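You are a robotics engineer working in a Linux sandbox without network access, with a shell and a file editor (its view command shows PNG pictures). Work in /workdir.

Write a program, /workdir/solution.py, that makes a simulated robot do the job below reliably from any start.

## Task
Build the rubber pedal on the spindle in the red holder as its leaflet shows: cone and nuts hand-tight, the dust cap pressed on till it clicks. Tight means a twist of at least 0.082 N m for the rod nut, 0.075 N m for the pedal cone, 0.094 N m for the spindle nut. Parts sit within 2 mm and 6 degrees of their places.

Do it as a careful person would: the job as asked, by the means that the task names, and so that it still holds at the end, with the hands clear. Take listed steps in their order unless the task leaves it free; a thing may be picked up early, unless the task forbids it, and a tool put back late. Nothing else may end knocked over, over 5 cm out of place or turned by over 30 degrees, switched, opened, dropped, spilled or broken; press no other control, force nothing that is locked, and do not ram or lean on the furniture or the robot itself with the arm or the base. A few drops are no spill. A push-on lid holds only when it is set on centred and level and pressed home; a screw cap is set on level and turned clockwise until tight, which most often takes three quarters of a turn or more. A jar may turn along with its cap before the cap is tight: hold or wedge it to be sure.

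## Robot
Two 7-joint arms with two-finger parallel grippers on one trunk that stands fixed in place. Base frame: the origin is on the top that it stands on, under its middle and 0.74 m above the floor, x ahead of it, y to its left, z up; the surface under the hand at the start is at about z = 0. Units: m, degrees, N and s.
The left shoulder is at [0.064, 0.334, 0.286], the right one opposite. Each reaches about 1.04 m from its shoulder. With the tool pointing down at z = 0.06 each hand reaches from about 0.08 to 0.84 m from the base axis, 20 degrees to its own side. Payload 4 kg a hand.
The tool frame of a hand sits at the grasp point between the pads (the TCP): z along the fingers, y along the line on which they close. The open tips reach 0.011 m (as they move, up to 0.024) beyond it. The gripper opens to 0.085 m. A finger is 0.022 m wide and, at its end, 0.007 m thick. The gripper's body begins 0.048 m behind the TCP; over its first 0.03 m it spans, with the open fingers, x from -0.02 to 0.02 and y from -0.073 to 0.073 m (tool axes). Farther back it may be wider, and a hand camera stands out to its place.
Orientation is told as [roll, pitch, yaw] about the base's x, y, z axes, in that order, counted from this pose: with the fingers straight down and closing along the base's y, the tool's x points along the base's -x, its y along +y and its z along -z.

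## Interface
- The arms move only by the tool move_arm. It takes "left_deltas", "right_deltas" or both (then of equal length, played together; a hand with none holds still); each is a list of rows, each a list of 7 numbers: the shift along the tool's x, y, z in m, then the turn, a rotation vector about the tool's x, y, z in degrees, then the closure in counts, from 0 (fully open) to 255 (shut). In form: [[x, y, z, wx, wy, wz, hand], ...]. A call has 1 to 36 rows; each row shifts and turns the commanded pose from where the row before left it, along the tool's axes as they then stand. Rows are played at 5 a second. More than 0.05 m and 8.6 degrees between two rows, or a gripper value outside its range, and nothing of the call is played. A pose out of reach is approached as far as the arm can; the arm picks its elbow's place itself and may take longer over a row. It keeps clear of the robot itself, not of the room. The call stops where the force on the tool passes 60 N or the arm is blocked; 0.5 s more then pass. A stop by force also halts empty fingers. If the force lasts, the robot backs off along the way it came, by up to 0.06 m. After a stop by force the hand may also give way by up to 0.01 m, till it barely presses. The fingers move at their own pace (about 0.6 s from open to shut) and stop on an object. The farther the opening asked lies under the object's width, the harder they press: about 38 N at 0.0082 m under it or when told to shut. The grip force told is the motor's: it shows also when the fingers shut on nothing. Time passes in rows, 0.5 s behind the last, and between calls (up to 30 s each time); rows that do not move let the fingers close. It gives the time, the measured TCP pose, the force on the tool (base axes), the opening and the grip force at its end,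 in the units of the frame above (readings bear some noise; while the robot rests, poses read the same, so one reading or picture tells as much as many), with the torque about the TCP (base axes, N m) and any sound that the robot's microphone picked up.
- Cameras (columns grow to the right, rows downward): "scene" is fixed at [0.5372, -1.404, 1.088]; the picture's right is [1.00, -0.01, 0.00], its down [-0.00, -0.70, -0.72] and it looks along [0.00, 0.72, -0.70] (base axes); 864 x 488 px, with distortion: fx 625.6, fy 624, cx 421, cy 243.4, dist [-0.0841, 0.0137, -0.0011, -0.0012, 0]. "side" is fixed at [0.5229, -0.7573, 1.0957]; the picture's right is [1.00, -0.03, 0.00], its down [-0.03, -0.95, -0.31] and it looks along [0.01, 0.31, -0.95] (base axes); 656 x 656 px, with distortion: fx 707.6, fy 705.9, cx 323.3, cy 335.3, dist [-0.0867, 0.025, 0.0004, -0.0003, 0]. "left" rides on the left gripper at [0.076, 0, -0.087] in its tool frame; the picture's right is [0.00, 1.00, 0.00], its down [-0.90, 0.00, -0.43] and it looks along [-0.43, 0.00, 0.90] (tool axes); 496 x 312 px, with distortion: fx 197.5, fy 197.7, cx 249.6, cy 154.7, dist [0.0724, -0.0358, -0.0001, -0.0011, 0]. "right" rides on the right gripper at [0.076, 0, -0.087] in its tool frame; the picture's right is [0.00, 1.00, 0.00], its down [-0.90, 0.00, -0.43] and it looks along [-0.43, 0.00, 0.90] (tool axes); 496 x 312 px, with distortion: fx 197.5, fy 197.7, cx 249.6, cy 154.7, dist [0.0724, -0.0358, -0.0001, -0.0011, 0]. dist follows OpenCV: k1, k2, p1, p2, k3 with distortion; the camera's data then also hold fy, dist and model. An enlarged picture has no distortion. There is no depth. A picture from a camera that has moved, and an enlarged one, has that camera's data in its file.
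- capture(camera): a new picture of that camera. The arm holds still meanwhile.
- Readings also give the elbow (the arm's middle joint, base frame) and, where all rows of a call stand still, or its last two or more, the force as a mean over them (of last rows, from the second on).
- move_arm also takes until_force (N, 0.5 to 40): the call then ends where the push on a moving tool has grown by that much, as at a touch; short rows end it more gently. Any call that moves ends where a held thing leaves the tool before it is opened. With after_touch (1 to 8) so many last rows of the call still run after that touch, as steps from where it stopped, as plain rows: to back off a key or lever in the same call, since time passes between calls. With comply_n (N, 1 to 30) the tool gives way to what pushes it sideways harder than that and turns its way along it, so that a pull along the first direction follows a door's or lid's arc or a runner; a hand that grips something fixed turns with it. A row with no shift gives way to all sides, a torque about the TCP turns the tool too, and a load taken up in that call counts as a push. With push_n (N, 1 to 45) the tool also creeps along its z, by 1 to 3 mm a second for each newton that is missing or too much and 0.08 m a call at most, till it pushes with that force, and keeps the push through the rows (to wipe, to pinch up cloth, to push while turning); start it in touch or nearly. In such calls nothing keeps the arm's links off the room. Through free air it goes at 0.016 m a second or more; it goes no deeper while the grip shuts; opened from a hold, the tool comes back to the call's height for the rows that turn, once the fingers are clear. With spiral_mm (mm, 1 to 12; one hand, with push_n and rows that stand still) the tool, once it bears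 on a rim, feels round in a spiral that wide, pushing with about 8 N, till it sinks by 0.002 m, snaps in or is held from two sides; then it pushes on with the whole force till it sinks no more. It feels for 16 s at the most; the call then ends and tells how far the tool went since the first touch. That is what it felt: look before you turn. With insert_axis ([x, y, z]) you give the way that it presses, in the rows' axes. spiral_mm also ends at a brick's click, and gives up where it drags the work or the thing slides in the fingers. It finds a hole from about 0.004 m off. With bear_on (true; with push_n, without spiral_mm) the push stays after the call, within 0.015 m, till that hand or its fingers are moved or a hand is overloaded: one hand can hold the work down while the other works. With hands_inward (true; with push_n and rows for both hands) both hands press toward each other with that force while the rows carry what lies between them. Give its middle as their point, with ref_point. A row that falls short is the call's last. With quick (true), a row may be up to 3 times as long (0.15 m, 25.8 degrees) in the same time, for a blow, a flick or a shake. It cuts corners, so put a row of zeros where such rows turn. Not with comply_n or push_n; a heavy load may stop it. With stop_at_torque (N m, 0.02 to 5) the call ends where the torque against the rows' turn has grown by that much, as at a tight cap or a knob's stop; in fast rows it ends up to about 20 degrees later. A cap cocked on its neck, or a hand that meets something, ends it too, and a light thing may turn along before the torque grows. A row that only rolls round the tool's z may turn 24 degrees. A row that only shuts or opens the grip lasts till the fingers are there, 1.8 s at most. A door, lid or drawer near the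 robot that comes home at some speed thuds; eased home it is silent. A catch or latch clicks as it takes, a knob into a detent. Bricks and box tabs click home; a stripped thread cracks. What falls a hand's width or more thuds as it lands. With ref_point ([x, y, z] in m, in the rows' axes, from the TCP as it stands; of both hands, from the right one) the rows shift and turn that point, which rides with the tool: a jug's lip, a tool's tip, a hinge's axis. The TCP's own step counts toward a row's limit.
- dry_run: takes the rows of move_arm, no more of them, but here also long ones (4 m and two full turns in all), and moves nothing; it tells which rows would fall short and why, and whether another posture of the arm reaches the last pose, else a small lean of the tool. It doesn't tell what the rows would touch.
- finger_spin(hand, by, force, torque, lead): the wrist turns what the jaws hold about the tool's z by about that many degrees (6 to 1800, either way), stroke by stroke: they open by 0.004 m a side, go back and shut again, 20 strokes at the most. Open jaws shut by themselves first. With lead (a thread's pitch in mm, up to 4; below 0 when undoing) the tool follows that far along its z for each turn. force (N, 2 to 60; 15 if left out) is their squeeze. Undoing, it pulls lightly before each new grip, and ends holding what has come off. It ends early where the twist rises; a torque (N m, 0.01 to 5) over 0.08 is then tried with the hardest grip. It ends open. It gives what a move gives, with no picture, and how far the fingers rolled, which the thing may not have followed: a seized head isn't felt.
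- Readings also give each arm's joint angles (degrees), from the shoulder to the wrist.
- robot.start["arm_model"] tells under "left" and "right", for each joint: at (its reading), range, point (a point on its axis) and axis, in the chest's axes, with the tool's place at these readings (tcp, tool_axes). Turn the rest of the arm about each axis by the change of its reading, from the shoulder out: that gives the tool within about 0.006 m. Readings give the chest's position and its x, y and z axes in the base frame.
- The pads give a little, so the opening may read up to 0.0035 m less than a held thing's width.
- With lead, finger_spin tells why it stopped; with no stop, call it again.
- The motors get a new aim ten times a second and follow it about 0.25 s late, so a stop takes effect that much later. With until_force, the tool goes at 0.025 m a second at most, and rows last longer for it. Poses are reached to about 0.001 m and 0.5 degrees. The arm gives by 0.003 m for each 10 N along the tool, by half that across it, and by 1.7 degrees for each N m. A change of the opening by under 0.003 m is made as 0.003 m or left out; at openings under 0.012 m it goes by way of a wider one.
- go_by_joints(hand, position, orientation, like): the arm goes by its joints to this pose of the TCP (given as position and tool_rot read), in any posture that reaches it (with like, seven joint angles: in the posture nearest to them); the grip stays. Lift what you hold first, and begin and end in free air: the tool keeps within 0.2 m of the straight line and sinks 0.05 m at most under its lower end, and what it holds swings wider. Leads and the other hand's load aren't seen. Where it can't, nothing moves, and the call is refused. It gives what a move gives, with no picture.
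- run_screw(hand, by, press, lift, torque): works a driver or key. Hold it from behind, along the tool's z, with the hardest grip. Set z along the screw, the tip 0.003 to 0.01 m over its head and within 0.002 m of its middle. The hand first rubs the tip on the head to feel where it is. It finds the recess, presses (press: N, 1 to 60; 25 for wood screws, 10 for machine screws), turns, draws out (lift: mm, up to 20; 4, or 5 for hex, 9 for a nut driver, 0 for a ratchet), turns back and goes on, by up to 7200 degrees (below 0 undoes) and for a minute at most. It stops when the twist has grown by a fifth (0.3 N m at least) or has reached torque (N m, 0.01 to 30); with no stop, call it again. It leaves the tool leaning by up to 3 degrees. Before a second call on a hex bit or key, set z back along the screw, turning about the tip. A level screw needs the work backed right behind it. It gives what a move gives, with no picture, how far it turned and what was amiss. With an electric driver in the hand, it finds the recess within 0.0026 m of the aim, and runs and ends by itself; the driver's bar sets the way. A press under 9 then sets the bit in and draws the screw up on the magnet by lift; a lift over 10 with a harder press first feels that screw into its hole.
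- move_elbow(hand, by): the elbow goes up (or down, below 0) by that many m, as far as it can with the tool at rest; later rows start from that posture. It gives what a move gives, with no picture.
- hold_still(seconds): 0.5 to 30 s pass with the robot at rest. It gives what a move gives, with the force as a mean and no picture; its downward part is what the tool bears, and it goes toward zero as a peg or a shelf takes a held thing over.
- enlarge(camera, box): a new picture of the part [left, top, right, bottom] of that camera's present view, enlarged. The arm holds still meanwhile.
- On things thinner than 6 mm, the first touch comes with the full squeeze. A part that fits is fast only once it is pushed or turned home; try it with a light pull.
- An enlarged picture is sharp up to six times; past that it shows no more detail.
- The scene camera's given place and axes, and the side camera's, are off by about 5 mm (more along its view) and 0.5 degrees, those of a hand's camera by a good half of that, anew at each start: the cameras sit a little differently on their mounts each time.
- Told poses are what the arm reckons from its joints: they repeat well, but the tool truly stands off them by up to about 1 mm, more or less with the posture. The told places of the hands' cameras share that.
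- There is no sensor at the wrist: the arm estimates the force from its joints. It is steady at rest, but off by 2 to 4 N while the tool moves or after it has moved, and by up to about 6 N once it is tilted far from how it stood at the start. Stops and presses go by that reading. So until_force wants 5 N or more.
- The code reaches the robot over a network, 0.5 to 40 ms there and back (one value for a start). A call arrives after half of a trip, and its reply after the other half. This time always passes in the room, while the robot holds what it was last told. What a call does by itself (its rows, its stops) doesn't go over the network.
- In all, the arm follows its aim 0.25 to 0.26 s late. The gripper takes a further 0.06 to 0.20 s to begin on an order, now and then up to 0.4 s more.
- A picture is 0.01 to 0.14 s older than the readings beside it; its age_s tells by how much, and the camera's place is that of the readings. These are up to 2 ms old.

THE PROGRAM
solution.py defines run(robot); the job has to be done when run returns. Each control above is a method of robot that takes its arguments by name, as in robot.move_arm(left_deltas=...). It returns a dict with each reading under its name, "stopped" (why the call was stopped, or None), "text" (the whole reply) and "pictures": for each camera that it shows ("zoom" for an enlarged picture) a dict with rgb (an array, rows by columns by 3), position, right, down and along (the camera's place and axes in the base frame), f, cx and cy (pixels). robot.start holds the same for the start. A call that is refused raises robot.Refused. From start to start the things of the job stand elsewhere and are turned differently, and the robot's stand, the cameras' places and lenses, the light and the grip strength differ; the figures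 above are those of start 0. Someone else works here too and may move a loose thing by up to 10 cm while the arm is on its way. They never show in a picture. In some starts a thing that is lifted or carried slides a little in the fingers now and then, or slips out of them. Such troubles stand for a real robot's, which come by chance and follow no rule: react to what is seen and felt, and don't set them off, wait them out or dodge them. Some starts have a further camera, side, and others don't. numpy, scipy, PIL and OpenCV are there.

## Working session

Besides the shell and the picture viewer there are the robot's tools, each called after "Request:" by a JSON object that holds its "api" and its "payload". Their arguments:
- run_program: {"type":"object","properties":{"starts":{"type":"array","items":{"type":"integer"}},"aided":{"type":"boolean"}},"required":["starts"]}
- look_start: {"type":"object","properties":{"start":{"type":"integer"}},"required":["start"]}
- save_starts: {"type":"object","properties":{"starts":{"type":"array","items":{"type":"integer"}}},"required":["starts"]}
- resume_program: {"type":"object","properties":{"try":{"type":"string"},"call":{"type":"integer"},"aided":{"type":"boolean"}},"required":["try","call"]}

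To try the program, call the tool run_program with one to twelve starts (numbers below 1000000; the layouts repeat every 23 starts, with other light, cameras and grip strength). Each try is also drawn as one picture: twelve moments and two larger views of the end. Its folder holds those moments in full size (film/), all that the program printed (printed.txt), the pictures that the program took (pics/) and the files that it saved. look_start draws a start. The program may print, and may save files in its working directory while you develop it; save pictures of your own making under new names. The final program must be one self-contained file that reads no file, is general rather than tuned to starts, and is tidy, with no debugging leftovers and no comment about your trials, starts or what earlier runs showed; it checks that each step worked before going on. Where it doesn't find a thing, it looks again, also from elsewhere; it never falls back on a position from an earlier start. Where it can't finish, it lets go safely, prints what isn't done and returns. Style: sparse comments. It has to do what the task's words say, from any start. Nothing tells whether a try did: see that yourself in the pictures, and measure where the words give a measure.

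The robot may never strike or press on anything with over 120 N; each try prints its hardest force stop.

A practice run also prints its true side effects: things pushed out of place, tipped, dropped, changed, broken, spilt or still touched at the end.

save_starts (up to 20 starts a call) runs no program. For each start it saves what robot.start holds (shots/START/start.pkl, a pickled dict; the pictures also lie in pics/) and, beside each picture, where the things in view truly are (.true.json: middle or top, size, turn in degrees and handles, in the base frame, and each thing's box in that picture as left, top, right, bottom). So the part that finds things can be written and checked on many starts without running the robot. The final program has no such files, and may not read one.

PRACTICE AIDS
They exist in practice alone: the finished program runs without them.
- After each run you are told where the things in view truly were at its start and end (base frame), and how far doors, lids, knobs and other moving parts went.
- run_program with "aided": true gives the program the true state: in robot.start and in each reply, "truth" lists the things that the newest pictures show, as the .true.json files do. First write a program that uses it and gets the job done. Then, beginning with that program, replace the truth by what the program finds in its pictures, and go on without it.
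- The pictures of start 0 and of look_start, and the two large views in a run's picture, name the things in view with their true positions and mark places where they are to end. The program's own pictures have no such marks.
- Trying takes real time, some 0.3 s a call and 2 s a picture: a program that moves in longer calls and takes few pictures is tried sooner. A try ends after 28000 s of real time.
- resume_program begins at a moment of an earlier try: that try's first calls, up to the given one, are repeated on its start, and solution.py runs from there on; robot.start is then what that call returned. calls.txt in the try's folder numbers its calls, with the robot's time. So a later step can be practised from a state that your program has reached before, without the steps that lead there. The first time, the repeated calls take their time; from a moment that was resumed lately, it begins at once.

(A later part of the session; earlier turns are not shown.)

```bash
cd /workdir && cat src/g_handling.py
```

```text
FRONT, RELAY = -140, 200


def grip_for(kind, at, heading, width, tilt=0., roll=0., room=np.inf):
    """The part's pose in the tool's frame, pinched at that point, with that much room under the part.

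    Of a tilted pad only the lower corner reaches it.
    """
    s, c, depth = np.sin(np.radians(abs(tilt))), np.cos(np.radians(tilt)), min(kind.depth, at[2] + room - 0.4)
    if depth < 22 * s:
        x, back = np.sign(tilt) * (depth / (2 * s) - 11), depth / (2 * c)
    else:
        x, back = 0., (depth - 11 * s) / c
    R = attitude([heading, tilt, roll])
    return Pose(at - R @ [x, 0, tip_reach(width) - back], R).inverse()


def rights(grip):
    """Whether a part, taken like this as it lies, comes upright with the hand tilted by 50 and the camera above it."""
    return grip.R[:, 2] @ vec(0.766, 0, -0.643) > 0.99


class Place:
    """Where a part goes: its seat, the height at which it meets its guide, and the guide's outline and pose."""

    def __init__(self, seat, entry, outline, guide):
        self.seat, self.entry, self.outline, self.guide = seat, entry, outline, guide


class Handler(Finder):
    """Picks parts up and brings them over their places."""

    def __init__(self, robot):
        super().__init__(robot)
        self.width = self.shown = 0.
        self.taken, self.ready, self.tried = None, False, []

    def sight(self, part):
        """Measures a loose part from above; returns the view if it is there."""
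        kind = part.kind
        if part.stray and kind.plan[0, 2] < LOW:
            return self.examine(part, part.pose(kind.plan[0, 2] * UP))
        if not self.overlook(part.top, 185, without=[part]):
            return None
        view = self.camera.look(part.pose(kind.hull), 12)
        turns = [a + b for a in (range(0, 360, 90) if kind is BLOCK else [0]) for b in kind.turns]
        outline = self.visible(kind.outline, part.pose, [part])
        pose, share = spot(view, outline, part.pose, 8, [1, 1, 0.3, 0, 0, 3 * bool(kind.period)], turns)
        log('sight', kind.name, pose.p, pose.yaw, share, self.likeness(view, kind, pose), show=(view, outline, pose))
        if share > 0.38 and self.likeness(view, kind, pose) > 0.05:
            part.lay(kind, pose)
            return view
        return None

    def seatings(self, kind, grip, width, seat):
        """The ways to hold the part at its seat: cost, the part's pose, and how far above it the hand must let go."""
        space, options = Space(self.hand, self.obstacles(), width + 6), []
        for yaw in np.arange(0, 360, kind.period or 15):
            pose = seat @ Pose([0, 0, 0], about_z(yaw))
            tool = pose @ grip.inverse()
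            if not (self.hand.reaches(tool, 4) and self.hand.reaches(tool.moved((152 + 0.3 * kind.height - seat.p[2]) * UP), 4)):
                continue
            for above in (0, 2, 4, 6, 9, 12, 15, 18, 22, 26, 30, 35, 40, 45):
                room = space.clearance(tool.moved(above * UP))
                if room > 1.5:
                    _, bend, twist = np.abs(self.hand.posture(tool)[:3])
                    strain = twist / 15 + max(0, twist - 120) / 3 + max(0, bend - 75) / 2
                    options.append((2 * above + 3 * max(0, 4 - room) + strain, pose, above))
                    break
        return sorted(options, key=lambda o: o[0])

    def ways(self, part):
        """How a part may be turned. Of a block on its side, a look at both ends for the notch of its slot tells which is the top."""
        if part.way or part.kind not in FALLEN or part.kind.upright is not BLOCK:
            return [part.way] if part.way else part.kind.ways
        found = []
        for way in part.kind.ways:
            pose = part.pose @ way
            if not self.overlook(pose(66 * UP), 140, aside=120 * pose.R[:, 2], without=[part]):
                found.append((0.2, way))
                continue
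            view = self.camera.look(pose(66 * UP), 26)
            for rolled in [way @ Pose([0, 0, 0], about_z(a)) for a in range(0, 360, 90)]:
                notch, face = (np.median(view.tones((part.pose @ rolled)(model[:, :3])), 0)
                               for model in (oblong(1.5, 4, 66) + [9.5, 0, 0, 0, 0, 0], circle(5, 66)))
                log('end', np.linalg.norm(notch - face), show=(view, block_top_outline, part.pose @ rolled))
                found.append((np.linalg.norm(notch - face), rolled))
        return [max(found, key=lambda f: f[0])[1]]

    def surroundings(self, part):
        """The level on which a loose part or its stand rests, and the other solids that rise above that."""
        floor = self.holder.p[2] if part.on_stand() else part.pose(part.kind.hull)[:, 2].min()
        rows = np.array(self.obstacles([part]))
        return floor, rows[rows[:, 2] + rows[:, 14] > floor + 1.5]

    def hover(self, part, grip, width):
        """The tool's pose with the fingertips just over the part."""
        tool = part.pose @ grip.inverse()
        return tool.moved((part.pose(part.kind.hull)[:, 2].max() + 10 - tool(finger_points(width))[:, 2].min()) * UP)

    def grips(self, part, floor):
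        """The grips in reach, the easiest first: cost, grip, width, way, and a key if the part may be set on like that."""
        kind, options = part.kind, []
        for way, tilt, roll in itertools.product(self.ways(part), kind.tilts, steps(12 * (kind is OUTER_PLATE), 4)):
            for at, heading, width, awkward in kind.pinches(way):
                grip = grip_for(kind, at, heading, width, tilt, roll, part.pose.p[2] - floor)
                tool = part.pose @ grip.inverse()
                if abs(tool.R[2, 1]) > 0.26 or not (self.hand.reaches(tool, 3) and self.hand.reaches(tool.moved(30 * UP), 3)):
                    continue
                twist = abs(self.hand.posture(tool)[2])
                erect = kind is kind.upright or (rights(grip @ way) if kind in FALLEN else abs(tilt) > 38)
                cost = abs(tilt) / 2 + 8 * abs(roll) + twist / 20 + max(0, twist - 130) / 3 + awkward + 50 * (not erect)
                cost += 40 * sum(np.linalg.norm(old.p - tool.p) < 15 and angle_of(old.R.T @ tool.R) < 20 for old in self.tried)
                direct = kind is kind.upright or (erect and not awkward and kind.upright in (BARREL, REFLECTOR))
                key = (way, heading % (kind.period or 1), tilt, roll) if direct and part.pose.lean < 5 else None
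                options.append((cost + RELAY * (not key), grip, width, way, key))
        return sorted(options, key=lambda o: o[0])

    def plan_grip(self, part, seat):
        """The best grip, if there is any: the part's pose in the tool's frame, width, way, and whether it can be set on so."""
        kind, (floor, rows) = part.kind, self.surroundings(part)
        best, spaces, seated = (np.inf,), {}, {None: 0}
        for cost, grip, width, way, key in self.grips(part, floor):
            if cost >= best[0]:
                break
            if key not in seated:
                seated[key] = min((o[0] for o in self.seatings(kind.upright, grip @ way, width, seat)), default=RELAY)
            cost += seated[key]
            if cost >= best[0]:
                continue
            if width not in spaces:
                spaces[width] = Space(self.hand, rows, width + 11), Space(self.hand, self.obstacles(), width + 11)
            (space, whole), tool, hover = spaces[width], part.pose @ grip.inverse(), self.hover(part, grip, width)
            room = min(space.clearance(tool), 2 * space.clearance(hover) - 4)
            if room > 1 and space.lowest(tool) > floor - 1.5:
                cost += 4 * max(0, 9 - room) + 15 * self.hidden(part.pose(kind.face[::3]), hover(self.camera.mount.p), [part]).mean()
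                if cost < best[0] and whole.way(self.hand.pose, hover):
                    best = cost, grip, width, way, bool(key) and seated[key] < RELAY
        if best[1:]: log('grip', kind.name, type(kind).__name__, best[0], angles_of((part.pose @ best[1].inverse()).R), best[2], 'ready', best[4], 'slant', 180 - (best[1] @ best[3]).lean)
        return best[1:]

    def fetch(self, part, seat):
        """Takes a loose part up, wherever it has got to. One that lies badly is first set down in a better way."""
        if self.held and not self.ready:
            self.put_back()
        for _ in range(10):
            if self.held:
                return
            if part.lost:
                self.find_again(part)
            above = self.sight(part)
            if not above:
                self.give_up_on(part)
                continue
            plan = self.plan_grip(part, seat)
            if not plan:
                self.drag_clear(part)
                continue
            grip, width, way, self.ready = plan
            self.pick(part, grip, width, way, above)
            if not self.ready:
                self.relay()
        raise Trouble(f'the {part.kind.name} could not be taken up')

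    def drag_clear(self, part):
        """Drags a low part that the fingers cannot get round toward more room, with the shut fingertips on its face."""
        hand, kind, rows, options = self.hand, part.kind, self.surroundings(part)[1], []
        space, hull, face = Space(hand, rows, 0), part.pose(kind.hull), part.pose(kind.face[0, 2] * UP)
        ahead, tight = bearing(face - hand.shoulder), min(distances(hull, rows).min(), 3)
        for shift in [far * toward(a) for far in (25, 50) for a in range(0, 360, 20)]:
            rooms = [distances(hull + s * shift, rows).min() for s in (0.1, 0.3, 0.5, 0.75, 1)]
            if kind.height < LOW and min(rooms) > tight - 0.3 and self.holder.inverse()(face + shift)[1] > FRONT - 60:
                cost = max(0, np.linalg.norm(face + shift - hand.shoulder) - 650) / 4 - min(rooms[-1], 50)
                options += [(cost + abs(tilt - 30) / 4 + abs(side) / 30, shift, attitude([ahead + side, tilt, 0]))
                            for side in steps(150, 15) for tilt in (0, 15, 30, 45)]
        for _, shift, R in sorted(options, key=lambda o: o[0]):
            tip = finger_points(0) @ R.T
            tool = Pose(face - tip[tip[:, 2] < tip[:, 2].min() + 0.5].mean(0), R)
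            poses = [tool.moved(by) for by in (0 * UP, 15 * UP, shift / 2, shift)]
            if all(hand.reaches(pose, 3) and space.clearance(pose) > 2 for pose in poses):
                if Space(hand, self.obstacles(), 0).way(hand.pose, poses[1]):
                    break
        else:
            self.give_up_on(part)
            raise Trouble(f'the {kind.name} cannot be reached')
        log('drag', self.holder.R.T @ shift, angles_of(R))
        self.set_gap(0)
        self.travel(poses[1])
        hand.shift(-22 * UP, 1, until_force=6)
        log('drag touch', hand.pose.p - tool.p, hand.force)
        hand.shift(shift - 1.5 * UP, 2, until_force=15)
        log('dragged', hand.pose.p - tool.p - shift, hand.force)
        part.pose, part.stray = part.pose.moved((hand.pose.p - tool.p) * [1, 1, 0]), True
        self.rise()

    def confirm(self, part, above):
        """Measures the part under the fingers again, together with the view from above."""
        kind, turning = part.kind, 2 * bool(part.kind.period)
        view = self.camera.look(part.pose(kind.hull), 5)
        outline = self.visible(kind.outline, part.pose, [part])
        near, share = spot(view, outline, part.pose, 2 + (kind in FALLEN), [1, 1, 0.3, 0, 0, turning])
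        log('hover', near.p - part.pose.p, share, show=(view, outline, near))
        if share < (0.15 if kind in FALLEN else 0.3):
            part.stray = True
            raise Trouble(f'the {kind.name} has been moved')
        start = Pose((near.p + part.pose.p) / 2, near.R)
        part.pose, share = fit_pose([above, view], outline, start, [1, 1, 1, 0, 0, turning])
        log('both', part.pose.p, part.pose.yaw, share)

    def pick(self, part, grip, width, way, above):
        hand, kind, thin = self.hand, part.kind, part.kind.height < 6 and part.pose.lean < 5 and not part.on_stand()
        self.tried.append(part.pose @ grip.inverse())
        self.set_gap(width + 11)
        self.travel(self.hover(part, grip, width))
        if self.ready:
            self.confirm(part, above)
        tool, part.stray = part.pose @ grip.inverse(), True
        hand.settle(self.hover(part, grip, width), tries=3)
        self.descend(tool)
        if thin and hand.shift(-5 * UP, 0.5, until_force=6):
            log('touch', tool.inverse()(hand.pose.p), hand.force, self.space().lowest(hand.pose))
            part.pose = part.pose.moved((hand.pose.p - tool.p) * UP)
        before, self.width = hand.pose, width
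        hand.grip(max(width - 10, 0))
        log('gap', hand.gap, hand.squeeze, hand.force)
        if not self.holding():
            self.give_up_on(part)
            raise Trouble(f'the {kind.name} was not gripped')
        self.tried.pop()
        self.taken, part.kind, part.pose = (kind, part.pose, way), kind.upright, part.pose @ way
        self.held, self.grip = part, before.inverse() @ part.pose
        across = self.grip(part.kind.hull)[:, 1]
        self.grip.p[1] -= (across.min() + across.max()) / 2
        if self.ready:
            self.check_grip(lifted=False)
        hand.shift((35 if kind is REFLECTOR else 14) * UP, 3)
        if self.ready:
            self.check_grip()

    def descend(self, tool):
        """Lowers the open fingers round a part."""
        for _ in range(2):
            if not self.hand.shift(tool.p - self.hand.pose.p, 3, until_force=8):
                break
        log('at', tool.inverse()(self.hand.pose.p))
        if np.linalg.norm(self.hand.pose.p - tool.p) > 2.4:
            raise Trouble('the fingers met something on their way down')

    def holding(self):
        return max(self.width - 4.5, 1.2) < self.hand.gap < self.width + 2.5

    def check_grip(self, lifted=True, pushed=False):
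        """Measures how the part sits in the fingers, and returns the share of it that lies on edges.

        Once lifted it may have slid along the pads; if pushed, it may have swung about them.
        """
        kind = self.held.kind
        if not self.holding():
            raise Trouble(f'the {kind.name} has slipped out')
        hull = (self.hand.pose @ self.grip)(kind.hull)
        view = self.camera.look(np.vstack([hull, hull - 8 * UP]), 6)
        tool, grip = view.told @ self.camera.told.inverse(), self.grip
        pose, pivot = tool @ grip, kind.pinch * UP
        normal = max((UP, pose.R[:, 2]), key=lambda way: abs(way @ (view.camera.p - pose(pivot))))
        axes = np.c_[np.cross(tool.R[:, 1], normal), tool.R[:, 1], normal]
        shown = kind.outline if lifted and not pushed else self.visible(kind.outline, pose, [self.held])

        def outline(eye):
            model = shown(eye)
            x, y, z = np.abs(grip(model[:, :3]).T)
            return model[(y < self.hand.gap / 2 - 0.7) | (x > 12) | (z > tip_reach(self.hand.gap))]

        def refined(starts, shifts, spread):
            start, _ = search(view, outline, starts, shifts, 1.5)
            return fit_pose([view], outline, start, spread, pivot, (4, 3, 2.5, 2), axes)

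        if lifted:
            before, long = pose, np.ptp(kind.hull, axis=0).max()
            pose, share = refined([before], np.zeros((1, 3)), [0.3, 0.3, 0.3, 0.5, 0.5, 1])
            swing, play = (16, 3) if long > 60 else (50 * pushed, 0.5)
            slides = [(UP, 0, 0.03)] if pushed else [(UP, 0.3 * kind.height + 2, 0.15), (np.cross(axes[:, 1], UP), 0.3 * long, 0.25)]
            found = [(pose, share, 0.)]
            for (way, far, margin), yaw in itertools.product(slides if pushed or share < 0.85 * self.shown else [], steps(play, 1.5)):
                starts = [before.turned(angle * axes[:, 1] + yaw * UP, before(pivot)) for angle in steps(swing, 2)]
                found.append((*refined(starts, steps(far, 0.4)[:, None] * way, [0.4, 0.4, 0.5, play, play, play + 0.5]), margin))
            pose, share, _ = max(found, key=lambda f: f[1] - f[2])
        else:
            pose, share = refined([pose], lattice(steps(3.5, 0.25), steps(1, 0.25), [0]) @ axes.T, [0.6, 0.6, 0.02, 0.5, 0.3, 1])
            self.shown = max(share, 0.6)
        self.grip = tool.inverse() @ pose
        log('held', self.grip(pivot) - grip(pivot), Rotation.from_matrix(self.grip.R @ grip.R.T).as_rotvec(degrees=True), share, self.hand.gap, '| true', true_offset(self, pose), show=(view, outline, pose))
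        return share

    def bring(self, place):
        """Holds the part just over its guide and notes its seat. Returns how far above the seat to let go."""
        part, kind = self.held, self.held.kind
        points = place.guide(place.outline(300 * UP)[:, :3])
        for _, part.seat, above in self.seatings(kind, self.grip, self.width, place.seat):
            lookout = self.lookout((part.seat @ self.grip.inverse()).R, points)
            if lookout and self.space().way(self.hand.pose, lookout):
                break
        else:
            self.ready = False
            raise Trouble(f'the {kind.name} cannot be set on as it is held')
        log('seat', angles_of((part.seat @ self.grip.inverse()).R), above)
        self.travel(lookout)
        view = self.camera.look(points, 5)
        seen, share = spot(view, place.outline, place.guide, 2.5, [1, 1, 0.3, 0, 0, 2 * (kind in (OUTER_PLATE, REFLECTOR))])
        log('target', seen.p - place.guide.p, wrap(seen.yaw - place.guide.yaw), share, show=(view, place.outline, seen))
        if share > 0.4:
            part.seat = seen @ place.guide.inverse() @ part.seat
        self.travel(self.tool_at(place.entry + 6 + 0.3 * kind.height))
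        self.check_grip()
        return above

    def tool_at(self, z, aside=(0, 0, 0)):
        """The tool's pose with the held part at the height z over its seat's place."""
        seat = self.held.seat
        return seat.moved((self.holder.p[2] + z - seat.p[2]) * UP + aside) @ self.grip.inverse()

    def lookout(self, R, points):
        """A pose of the tool from which the camera sees the points past the load, as steeply as may be."""
        space, middle = self.space(), points.mean(0)
        load = self.grip(self.held.kind.hull)
        blind = self.camera.pixel(Pose([0, 0, 0]), np.vstack([load, finger_points(self.hand.gap)]))
        heading = angles_of(R)[0]
        for out, aside, up in sorted(lattice(range(-220, 221, 10), (0, -25, 25, -50, 50), range(125, 290, 15)),
                                     key=lambda o: np.hypot(o[0], o[1]) + o[2] / 4):
            eye = middle + about_z(heading) @ [out, aside, up]
            tool = Pose(eye - R @ self.camera.mount.p, R)
            uv = self.camera.pixel(tool, points[::4])
            if self.sees(tool, points[::4], 0.04) and np.linalg.norm(uv[:, None] - blind, axis=2).min() > 10:
                if self.hand.reaches(tool, 2) and space.clearance(tool) > 15 and space.lowest(tool) > 105:
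                    return tool
        return None

    def height(self):
        return (self.hand.pose @ self.grip).p[2] - self.holder.p[2]

    def sink(self, z, step=1., force=8):
        """Lowers the held part to the height z; tells whether it got there."""
        for _ in range(4):
            before = self.height()
            stopped = self.hand.shift((z - before) * UP, step, until_force=force)
            log('sink', z, '->', (self.hand.pose @ self.grip).p - self.holder.p, self.hand.force, stopped)
            if not self.holding():
                raise Trouble(f'the {self.held.kind.name} has slipped out')
            if not stopped or before - self.height() < 2 or self.height() < z + 1.5:
                break
        return self.height() < z + 1.8

    def line_up(self, z, aside=(0, 0, 0), **options):
        """Settles the held part at the height z over its seat, and again if it has shifted in the fingers meanwhile."""
        for _ in range(3):
            before = self.grip
            self.hand.settle(self.tool_at(z, aside), before.p, **options)
            self.check_grip()
            if np.linalg.norm(self.grip.p - before.p) < 0.7:
                return

    def enter(self, z, depth):
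        """Threads the part on at the height z, feeling round a little if it stands on the guide's end."""
        hand = self.hand
        self.line_up(z + 5)
        log('settled', (hand.pose @ self.grip).p - self.held.seat.p)
        start, angles, stood = hand.aim, hand.angles, z
        for far, side in [(0, 0), *itertools.product((1.3, 2.6), (0, 180, 60, 240, 120, 300))]:
            if far:
                hand.play(hand.rows(start + far * toward(angles[0] + side), angles, 3) + hand.rest(1))
            if self.sink(z - depth) or self.height() < stood - 2.3:
                return
            stood = max(stood, self.height())
        raise Trouble(f'the {self.held.kind.name} does not go on')

    def let_go(self):
        self.hand.grip(self.width + 6)
        self.held.pose, self.held = self.hand.pose @ self.grip, None
        self.rise()

    def relay(self):
        """Sets the held part down in the next better way: upright if the grip allows that, else on its side."""
        (kind, _, way), upright = self.taken, self.held.kind
        if upright is not REFLECTOR and (kind is upright or rights(self.grip)):
            return self.set_aside(upright, UPRIGHT, self.grip)
        if kind not in FALLEN and abs(self.grip.R[2, 2]) < 0.79:
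            kind = next(other for other in FALLEN if other.upright is upright)
            way = min((kind.ways[0] @ Pose([0, 0, 0], about_z(a)) for a in range(360)), key=lambda w: (w @ self.grip.inverse()).R[2, 2])
        at, _, width, _ = kind.pinches(way)[0]
        return self.set_aside(kind, way, grip_for(kind, at, bearing(way.R[:, 2]), width, -40, room=0) @ way)

    def set_aside(self, kind, way, next_grip):
        """Sets the held part on a free place in front of the holder, turned that way, where the next grip can take it."""
        hand, space = self.hand, Space(self.hand, self.obstacles(), self.width + 11)
        places = self.holder(lattice(range(-220, 221, 20), range(FRONT, 61, 20), [kind.rest * (kind is INNER_PLATE)]))
        room = np.minimum(distances(places, space.rows).min(0), 70)
        for i in np.argsort(np.abs(np.linalg.norm(places - hand.shoulder, axis=1) - 620) / 10 - room):
            options = []
            for yaw in range(0, 360, 15) if room[i] > kind.radius + 8 else []:
                pose = Pose(places[i], about_z(yaw))
                tools = [pose.moved(z * UP) @ way @ grip.inverse() for grip in (self.grip, next_grip) for z in (0, 35, 120)]
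                if all(hand.reaches(tool, 16) and space.clearance(tool) > 8 for tool in tools):
                    options.append((max(max(abs(hand.posture(tool)[2]), 1.3 * hand.posture(tool)[1]) for tool in tools), pose, tools[1]))
            for _, pose, tool in sorted(options, key=lambda o: o[0])[:2]:
                if self.space().way(hand.pose, tool):
                    log('aside', type(kind).__name__, self.holder.inverse()(pose.p), pose.yaw, angles_of(tool.R))
                    return self.set_down(kind, pose, way)
        raise Trouble(f'there is no room to set the {kind.name} down')

    def put_back(self):
        self.set_down(*self.taken)

    def set_down(self, kind, pose, way):
        part, tool = self.held, pose @ way @ self.grip.inverse()
        self.travel(tool.moved(35 * UP))
        self.hand.settle(tool.moved(20 * UP))
        self.hand.shift(-23 * UP, 1.5, until_force=6)
        self.let_go()
        part.lay(kind, pose, way)
```

```bash
cd /workdir && cat src/h_building.py src/i_run.py
```

```text
THREAD_STARTS = {ROD_NUT: 116., CONE: 117.5, SPINDLE_NUT: 135.8}
TIGHT = {ROD_NUT: 0.082, CONE: 0.075, SPINDLE_NUT: 0.094}


class Builder(Handler):
    """Takes the leaflet's steps, and checks each one."""

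    def __init__(self, robot):
        super().__init__(robot)
        self.done = 0

    def fitted(self, kind):
        return [part.pose for part in self.parts if part.kind is kind and part.fitted]

    def on_spindle(self, z):
        return Place(self.holder.moved(z * UP), SPINDLE_TOP, SPINDLE, self.holder)

    def on_rod(self, side, z):
        plate, out = self.fitted(INNER_PLATE)[0], self.holder.R @ about_z(side)
        rod = max((plate([x, 0, 0]) for x in (-ROD, ROD)), key=lambda foot: foot @ out[:, 0])
        return Place(Pose([*rod[:2], self.holder.p[2] + z], out), 38 + ROD_TOP, ROD_END, Pose(rod, out))

    def in_slot(self, side):
        block = max(self.fitted(BLOCK), key=lambda pose: pose.p @ toward(self.holder.yaw + side))
        return Place(block @ Pose([8.2, 0, 15]), 107, block_top_outline, block)

    def over_rods(self):
        plate = self.fitted(INNER_PLATE)[0]
        return Place(plate.moved(69 * UP), SPINDLE_TOP, rods_outline, plate)

    def steps(self):
        """Each step: the kind of part, what gives its place, what sets it on there, and what takes it home."""
        sides = (0, 180)
        return [(SEAL, lambda: self.on_spindle(30), self.slide_on, self.tamp),
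                (RACE, lambda: self.on_spindle(34), self.slide_on, self.tamp),
                (INNER_PLATE, lambda: self.on_spindle(38), self.slide_on, self.tamp),
                (BARREL, lambda: self.on_spindle(41), self.slide_on, self.tamp),
                *((BLOCK, lambda side=side: self.on_rod(side, 41), self.slide_on, self.tamp) for side in sides),
                *((REFLECTOR, lambda side=side: self.in_slot(side), self.slot_in, self.tamp) for side in sides),
                (OUTER_PLATE, self.over_rods, self.lay_on, self.tamp),
                *((ROD_NUT, lambda side=side: self.on_rod(side, 110), self.start_thread, self.screw_down) for side in sides),
                (CUP, lambda: self.on_spindle(107), self.slide_on, self.tamp),
                (RACE, lambda: self.on_spindle(112.7), self.slide_on, self.tamp),
                (CONE, lambda: self.on_spindle(114.7), self.start_thread, self.screw_down),
                (WASHER, lambda: self.on_spindle(128.2), self.slide_on, self.tamp),
                (SPINDLE_NUT, lambda: self.on_spindle(130.2), self.start_thread, self.screw_down),
                (CAP, lambda: self.on_spindle(112), self.cover, self.snap_on)]

    def release_at(self, z, above):
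        """Lowers the part down its guide and lets it go above the height z; if it catches on the way, it is worked in."""
        hand, part = self.hand, self.held
        if self.height() > z + above + 8:
            self.sink(z + above + 4, 3)
        if not self.sink(z + above - 2 * (above == 0)) and self.height() > z + above + 1.8:
            middle = hand.aim - 2 * UP
            hand.play([row for a in range(0, 721, 45) for row in hand.rows(middle + 1.3 * toward(a), hand.angles, 5)]
                      + hand.rows(middle, hand.angles, 5), until_force=12)
            self.sink(z + above - 2 * (above == 0))
        part.fitted = True
        self.let_go()
        part.pose = part.seat.moved((self.holder.p[2] + z - part.seat.p[2]) * UP)

    def slide_on(self, place):
        above, z = self.bring(place), (place.seat.p - self.holder.p)[2]
        self.enter(place.entry, min(6, place.entry - z - above))
        self.release_at(z, above)

    def slot_in(self, place):
        """The reflector comes down clear of the slot's back, is drawn in against it, and so passes behind the lips."""
        hand, (out, side, _) = self.hand, place.guide.R.T
        for offset in (0, 0, 0.7, -0.7, 1.3, -1.3):
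            above = self.bring(place)
            self.line_up(110.5, 0.6 * out + offset * side, slack=place.guide.R * [0.6, 0.25, 1.2], tries=10)
            log('settled', place.guide.R.T @ ((hand.pose @ self.grip).p - self.held.seat.p))
            if self.sink(105.3, force=6):
                hand.shift(-1.6 * out, 1)
                if self.sink(100, force=6) and self.check_grip(pushed=True) > 0.35:
                    log('foot', place.guide.inverse()((hand.pose @ self.grip).p), (hand.pose @ self.grip).lean)
                    if place.guide.inverse()((hand.pose @ self.grip).p)[0] < 11.5:
                        hand.shift(out - 3 * UP, 1)
                        return self.release_at(56, above)
            hand.shift((114 - self.height()) * UP, 3)
            self.check_grip(pushed=True)
        raise Trouble('the reflector does not go in')

    def lay_on(self, place):
        above = self.bring(place)
        self.enter(place.entry, 11)
        self.enter(38 + ROD_TOP, 6)
        self.release_at(107, above)

    def start_thread(self, place):
        start = THREAD_STARTS[self.held.kind]
        self.bring(place)
        self.enter(place.entry, min(6, place.entry - start + 1))
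        self.release_at(start, 0)

    def cover(self, place):
        self.bring(place)
        self.hand.heard = ''
        self.enter(place.entry, 16)
        self.enter(118, 5)
        self.release_at(113, 0)

    def press(self, part, gap, force):
        """Pushes on the part's face with the fingertips, this far apart, until it is at its seat or bears the force."""
        hand, face = self.hand, (part.kind.face[0, 2] + tip_reach(gap)) * UP
        self.set_gap(gap)
        space, ahead = Space(hand, self.obstacles([part]), gap), bearing(part.pose.p - hand.shoulder)
        tool = max((Pose(part.pose.p + face, attitude([ahead + side, 0, 0])) for side in sorted(steps(90, 15), key=abs)),
                   key=lambda tool: space.clearance(tool, 4))
        if space.clearance(tool.moved(10 * UP)) < 0.5:
            raise Trouble(f'the {part.kind.name} cannot be pressed home')
        self.travel(tool.moved(10 * UP))
        hand.shift(-(13 + (part.pose.p - part.seat.p)[2] + 0.3 * force) * UP, 1, until_force=force)
        log('press', hand.force, hand.pose.p - tool.p, hand.heard)
        self.rise()

    def tamp(self, part):
        if part.pose.p[2] > part.seat.p[2] + 1:
            self.press(part, 0 if part.kind is REFLECTOR else 11, 12)

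    def snap_on(self, part):
        for force in (22, 38, None):
            if 'snap' in self.hand.heard or 'click' in self.hand.heard:
                return
            if force:
                self.press(part, 0, force)
        raise Trouble('the dust cap did not click')

    def straddle(self, part):
        """Sets the upright hand round two flats of the part, with room to roll clockwise. Returns their width."""
        hand, kind, ahead = self.hand, part.kind, bearing(part.pose.p - self.hand.shoulder)
        heading, width, _ = min(kind.holds, key=lambda hold: 9 * hold[2] + abs(wrap(part.pose.yaw + hold[0] - ahead - 45)))
        tool = part.pose @ grip_for(kind, kind.pinch * UP, heading, width).inverse()
        self.set_gap(width + 8)
        self.travel(tool.moved(17 * UP))
        hand.settle(tool.moved(14 * UP))
        self.descend(tool)
        return width

    def run_down(self, part):
        """Spins the part down its thread, of 1 mm a turn, until it is snug."""
        hand, turns = self.hand, (part.pose.p - part.seat.p)[2]
        self.straddle(part)
        start, angles, rolled = hand.aim, hand.angles, 0.
        while rolled < 360 * (turns + 4):
            reply = hand.read(self.robot.finger_spin(hand=hand.side, by=720, lead=1., torque=0.05))
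            hand.sync()
            log('spin', reply['fingers rolled'], reply['strokes'], reply['stopped'], hand.pose.p - start, hand.angles - angles, hand.gap)
            rolled += max(reply['fingers rolled'], 90)
            if reply['stopped']:
                break
            hand.play(hand.rows(start - min(rolled / 360, turns) * UP, angles, 3) + hand.rest(1))
        self.rise()

    def tighten(self, part, twist):
        """Rolls the hardest grip slowly clockwise; tells whether the part took that twist."""
        hand, width = self.hand, self.straddle(part)
        hand.grip(0)
        gap, angles = hand.gap, hand.angles
        rows = [row for i in range(1, 37) for row in hand.rows(hand.aim, angles - [2.5 * i, 0, 0], 1)]
        stopped = abs(gap - width) < 1.5 and hand.play(rows, stop_at_torque=twist)
        log('tighten', twist, stopped, hand.angles - angles, 'gap', gap, hand.gap, hand.squeeze, hand.force)
        took = 'torque' in str(stopped) and abs(hand.gap - width) < 2
        hand.grip(width + 8)
        self.rise()
        return took

    def screw_down(self, part):
        self.run_down(part)
        for spare in (1.7, 1.7, 1.45, 1.25):
            self.inspect(part)
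            if self.tighten(part, spare * TIGHT[part.kind]):
                return
        raise Trouble(f'the {part.kind.name} does not come tight')

    def locate(self, part):
        """Measures a part on the pedal, from above and aslant. One that is not there is lost."""
        kind, seat = part.kind, part.seat
        outline = self.visible(rods_outline if kind is INNER_PLATE else kind.outline, seat, [part])
        turning, found = 3 * bool(kind.period), []
        self.set_gap(85)
        for aslant in ((0, -95, 0), (-60, -60, 0), (60, -60, 0)):
            views = []
            for aside in (vec(0, 0, 0), vec(*aslant)):
                if not self.overlook(seat.p * [1, 1, 0] + 150 * UP, 130, self.holder.yaw + 45 + aslant[0], self.holder.R @ aside, self.parts):
                    raise Trouble('the pedal cannot be looked at')
                views.append(self.camera.look(np.vstack([seat(kind.hull), seat([0, 0, kind.height + 12])]), 6))
            pose, _ = spot(views[0], outline, seat, 3, [1, 1, 0, 0, 0, turning], kind.turns)
            pose, _ = search(views[1], outline, [pose], lattice([0], [0], np.arange(-3, 14, 0.4)), 1.5)
            pose, share = fit_pose(views, outline, pose, [1, 1, 2, 0, 0, turning])
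            off = pose.p - seat.p
            log('inspect', kind.name, off, wrap(pose.yaw - seat.yaw), share, show=(views[0], outline, pose))
            log('inspect2', show=(views[1], outline, pose))
            log('likeness', max(self.likeness(view, kind, pose) for view in views))
            if share > 0.42 and np.linalg.norm(off[:2]) < 3.5 and max(self.likeness(view, kind, pose) for view in views) > 0.17:
                if off[2] < 3:
                    part.pose = Pose([*pose.p[:2], seat.p[2]], pose.R)
                    return
                found.append(pose)
        if found:
            part.pose = found[-1]
        else:
            part.lose()

    def inspect(self, part):
        self.locate(part)
        if part.lost or part.pose.p[2] > part.seat.p[2] + 1:
            raise Trouble(f'the {part.kind.name} is not at its seat')

    def take_step(self, kind, place, set_on, take_home):
        part = min((part for part in self.parts if part.kind.upright is kind and not part.fitted),
                   key=lambda part: np.linalg.norm(part.pose.p - self.hand.shoulder))
        for tries_left in range(5, -1, -1):
            try:
                self.untwist()
                if part.fitted:
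                    self.locate(part)
                if not part.fitted:
                    self.fetch(part, place.seat)
                    set_on(place)
                take_home(part)
                return self.inspect(part)
            except (Trouble, self.robot.Refused) as trouble:
                log('TROUBLE', self.done, str(trouble)[:110], loud=True, scene=self)
                if not tries_left:
                    raise
                self.recover()

    def recover(self):
        """Notes where a part has left the fingers, and gets the hand clear."""
        hand, part = self.hand, self.held
        hand.wait()
        hand.sync()
        if part and not self.holding():
            part.pose, part.fitted, self.held = hand.pose @ self.grip, True, None
            if not part.seat or np.linalg.norm((part.pose.p - part.seat.p)[:2]) > 10:
                part.lose()
        if not self.held:
            hand.grip(hand.gap + 6)
        self.rise()

    def prepare(self):
        self.park_left_hand()
        self.find_holder()
        self.calibrate()
        self.take_stock()

    def build(self):
        for kind, place, set_on, take_home in self.steps()[self.done:]:
            log('=== STEP', self.done, kind.name, step=self)
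            self.take_step(kind, place(), set_on, take_home)
            self.done += 1

    def withdraw(self):
        """Empties the hand and takes it clear of the work."""
        self.recover()
        if self.held:
            self.put_back()
        self.set_gap(85)
        inward = -toward(bearing(self.hand.pose.p - self.hand.shoulder))
        self.hand.move(self.space().raised(self.hand.pose.moved(40 * inward), 260.))


def run(robot):
    builder = Builder(robot)
    try:
        builder.prepare()
        builder.build()
        print('The pedal is built.')
    except (Trouble, robot.Refused) as trouble:
        print(f'Stopped: {trouble}. Not done:', ', '.join(step[0].name for step in builder.steps()[builder.done:]))
    with contextlib.suppress(Trouble, robot.Refused):
        builder.withdraw()
```

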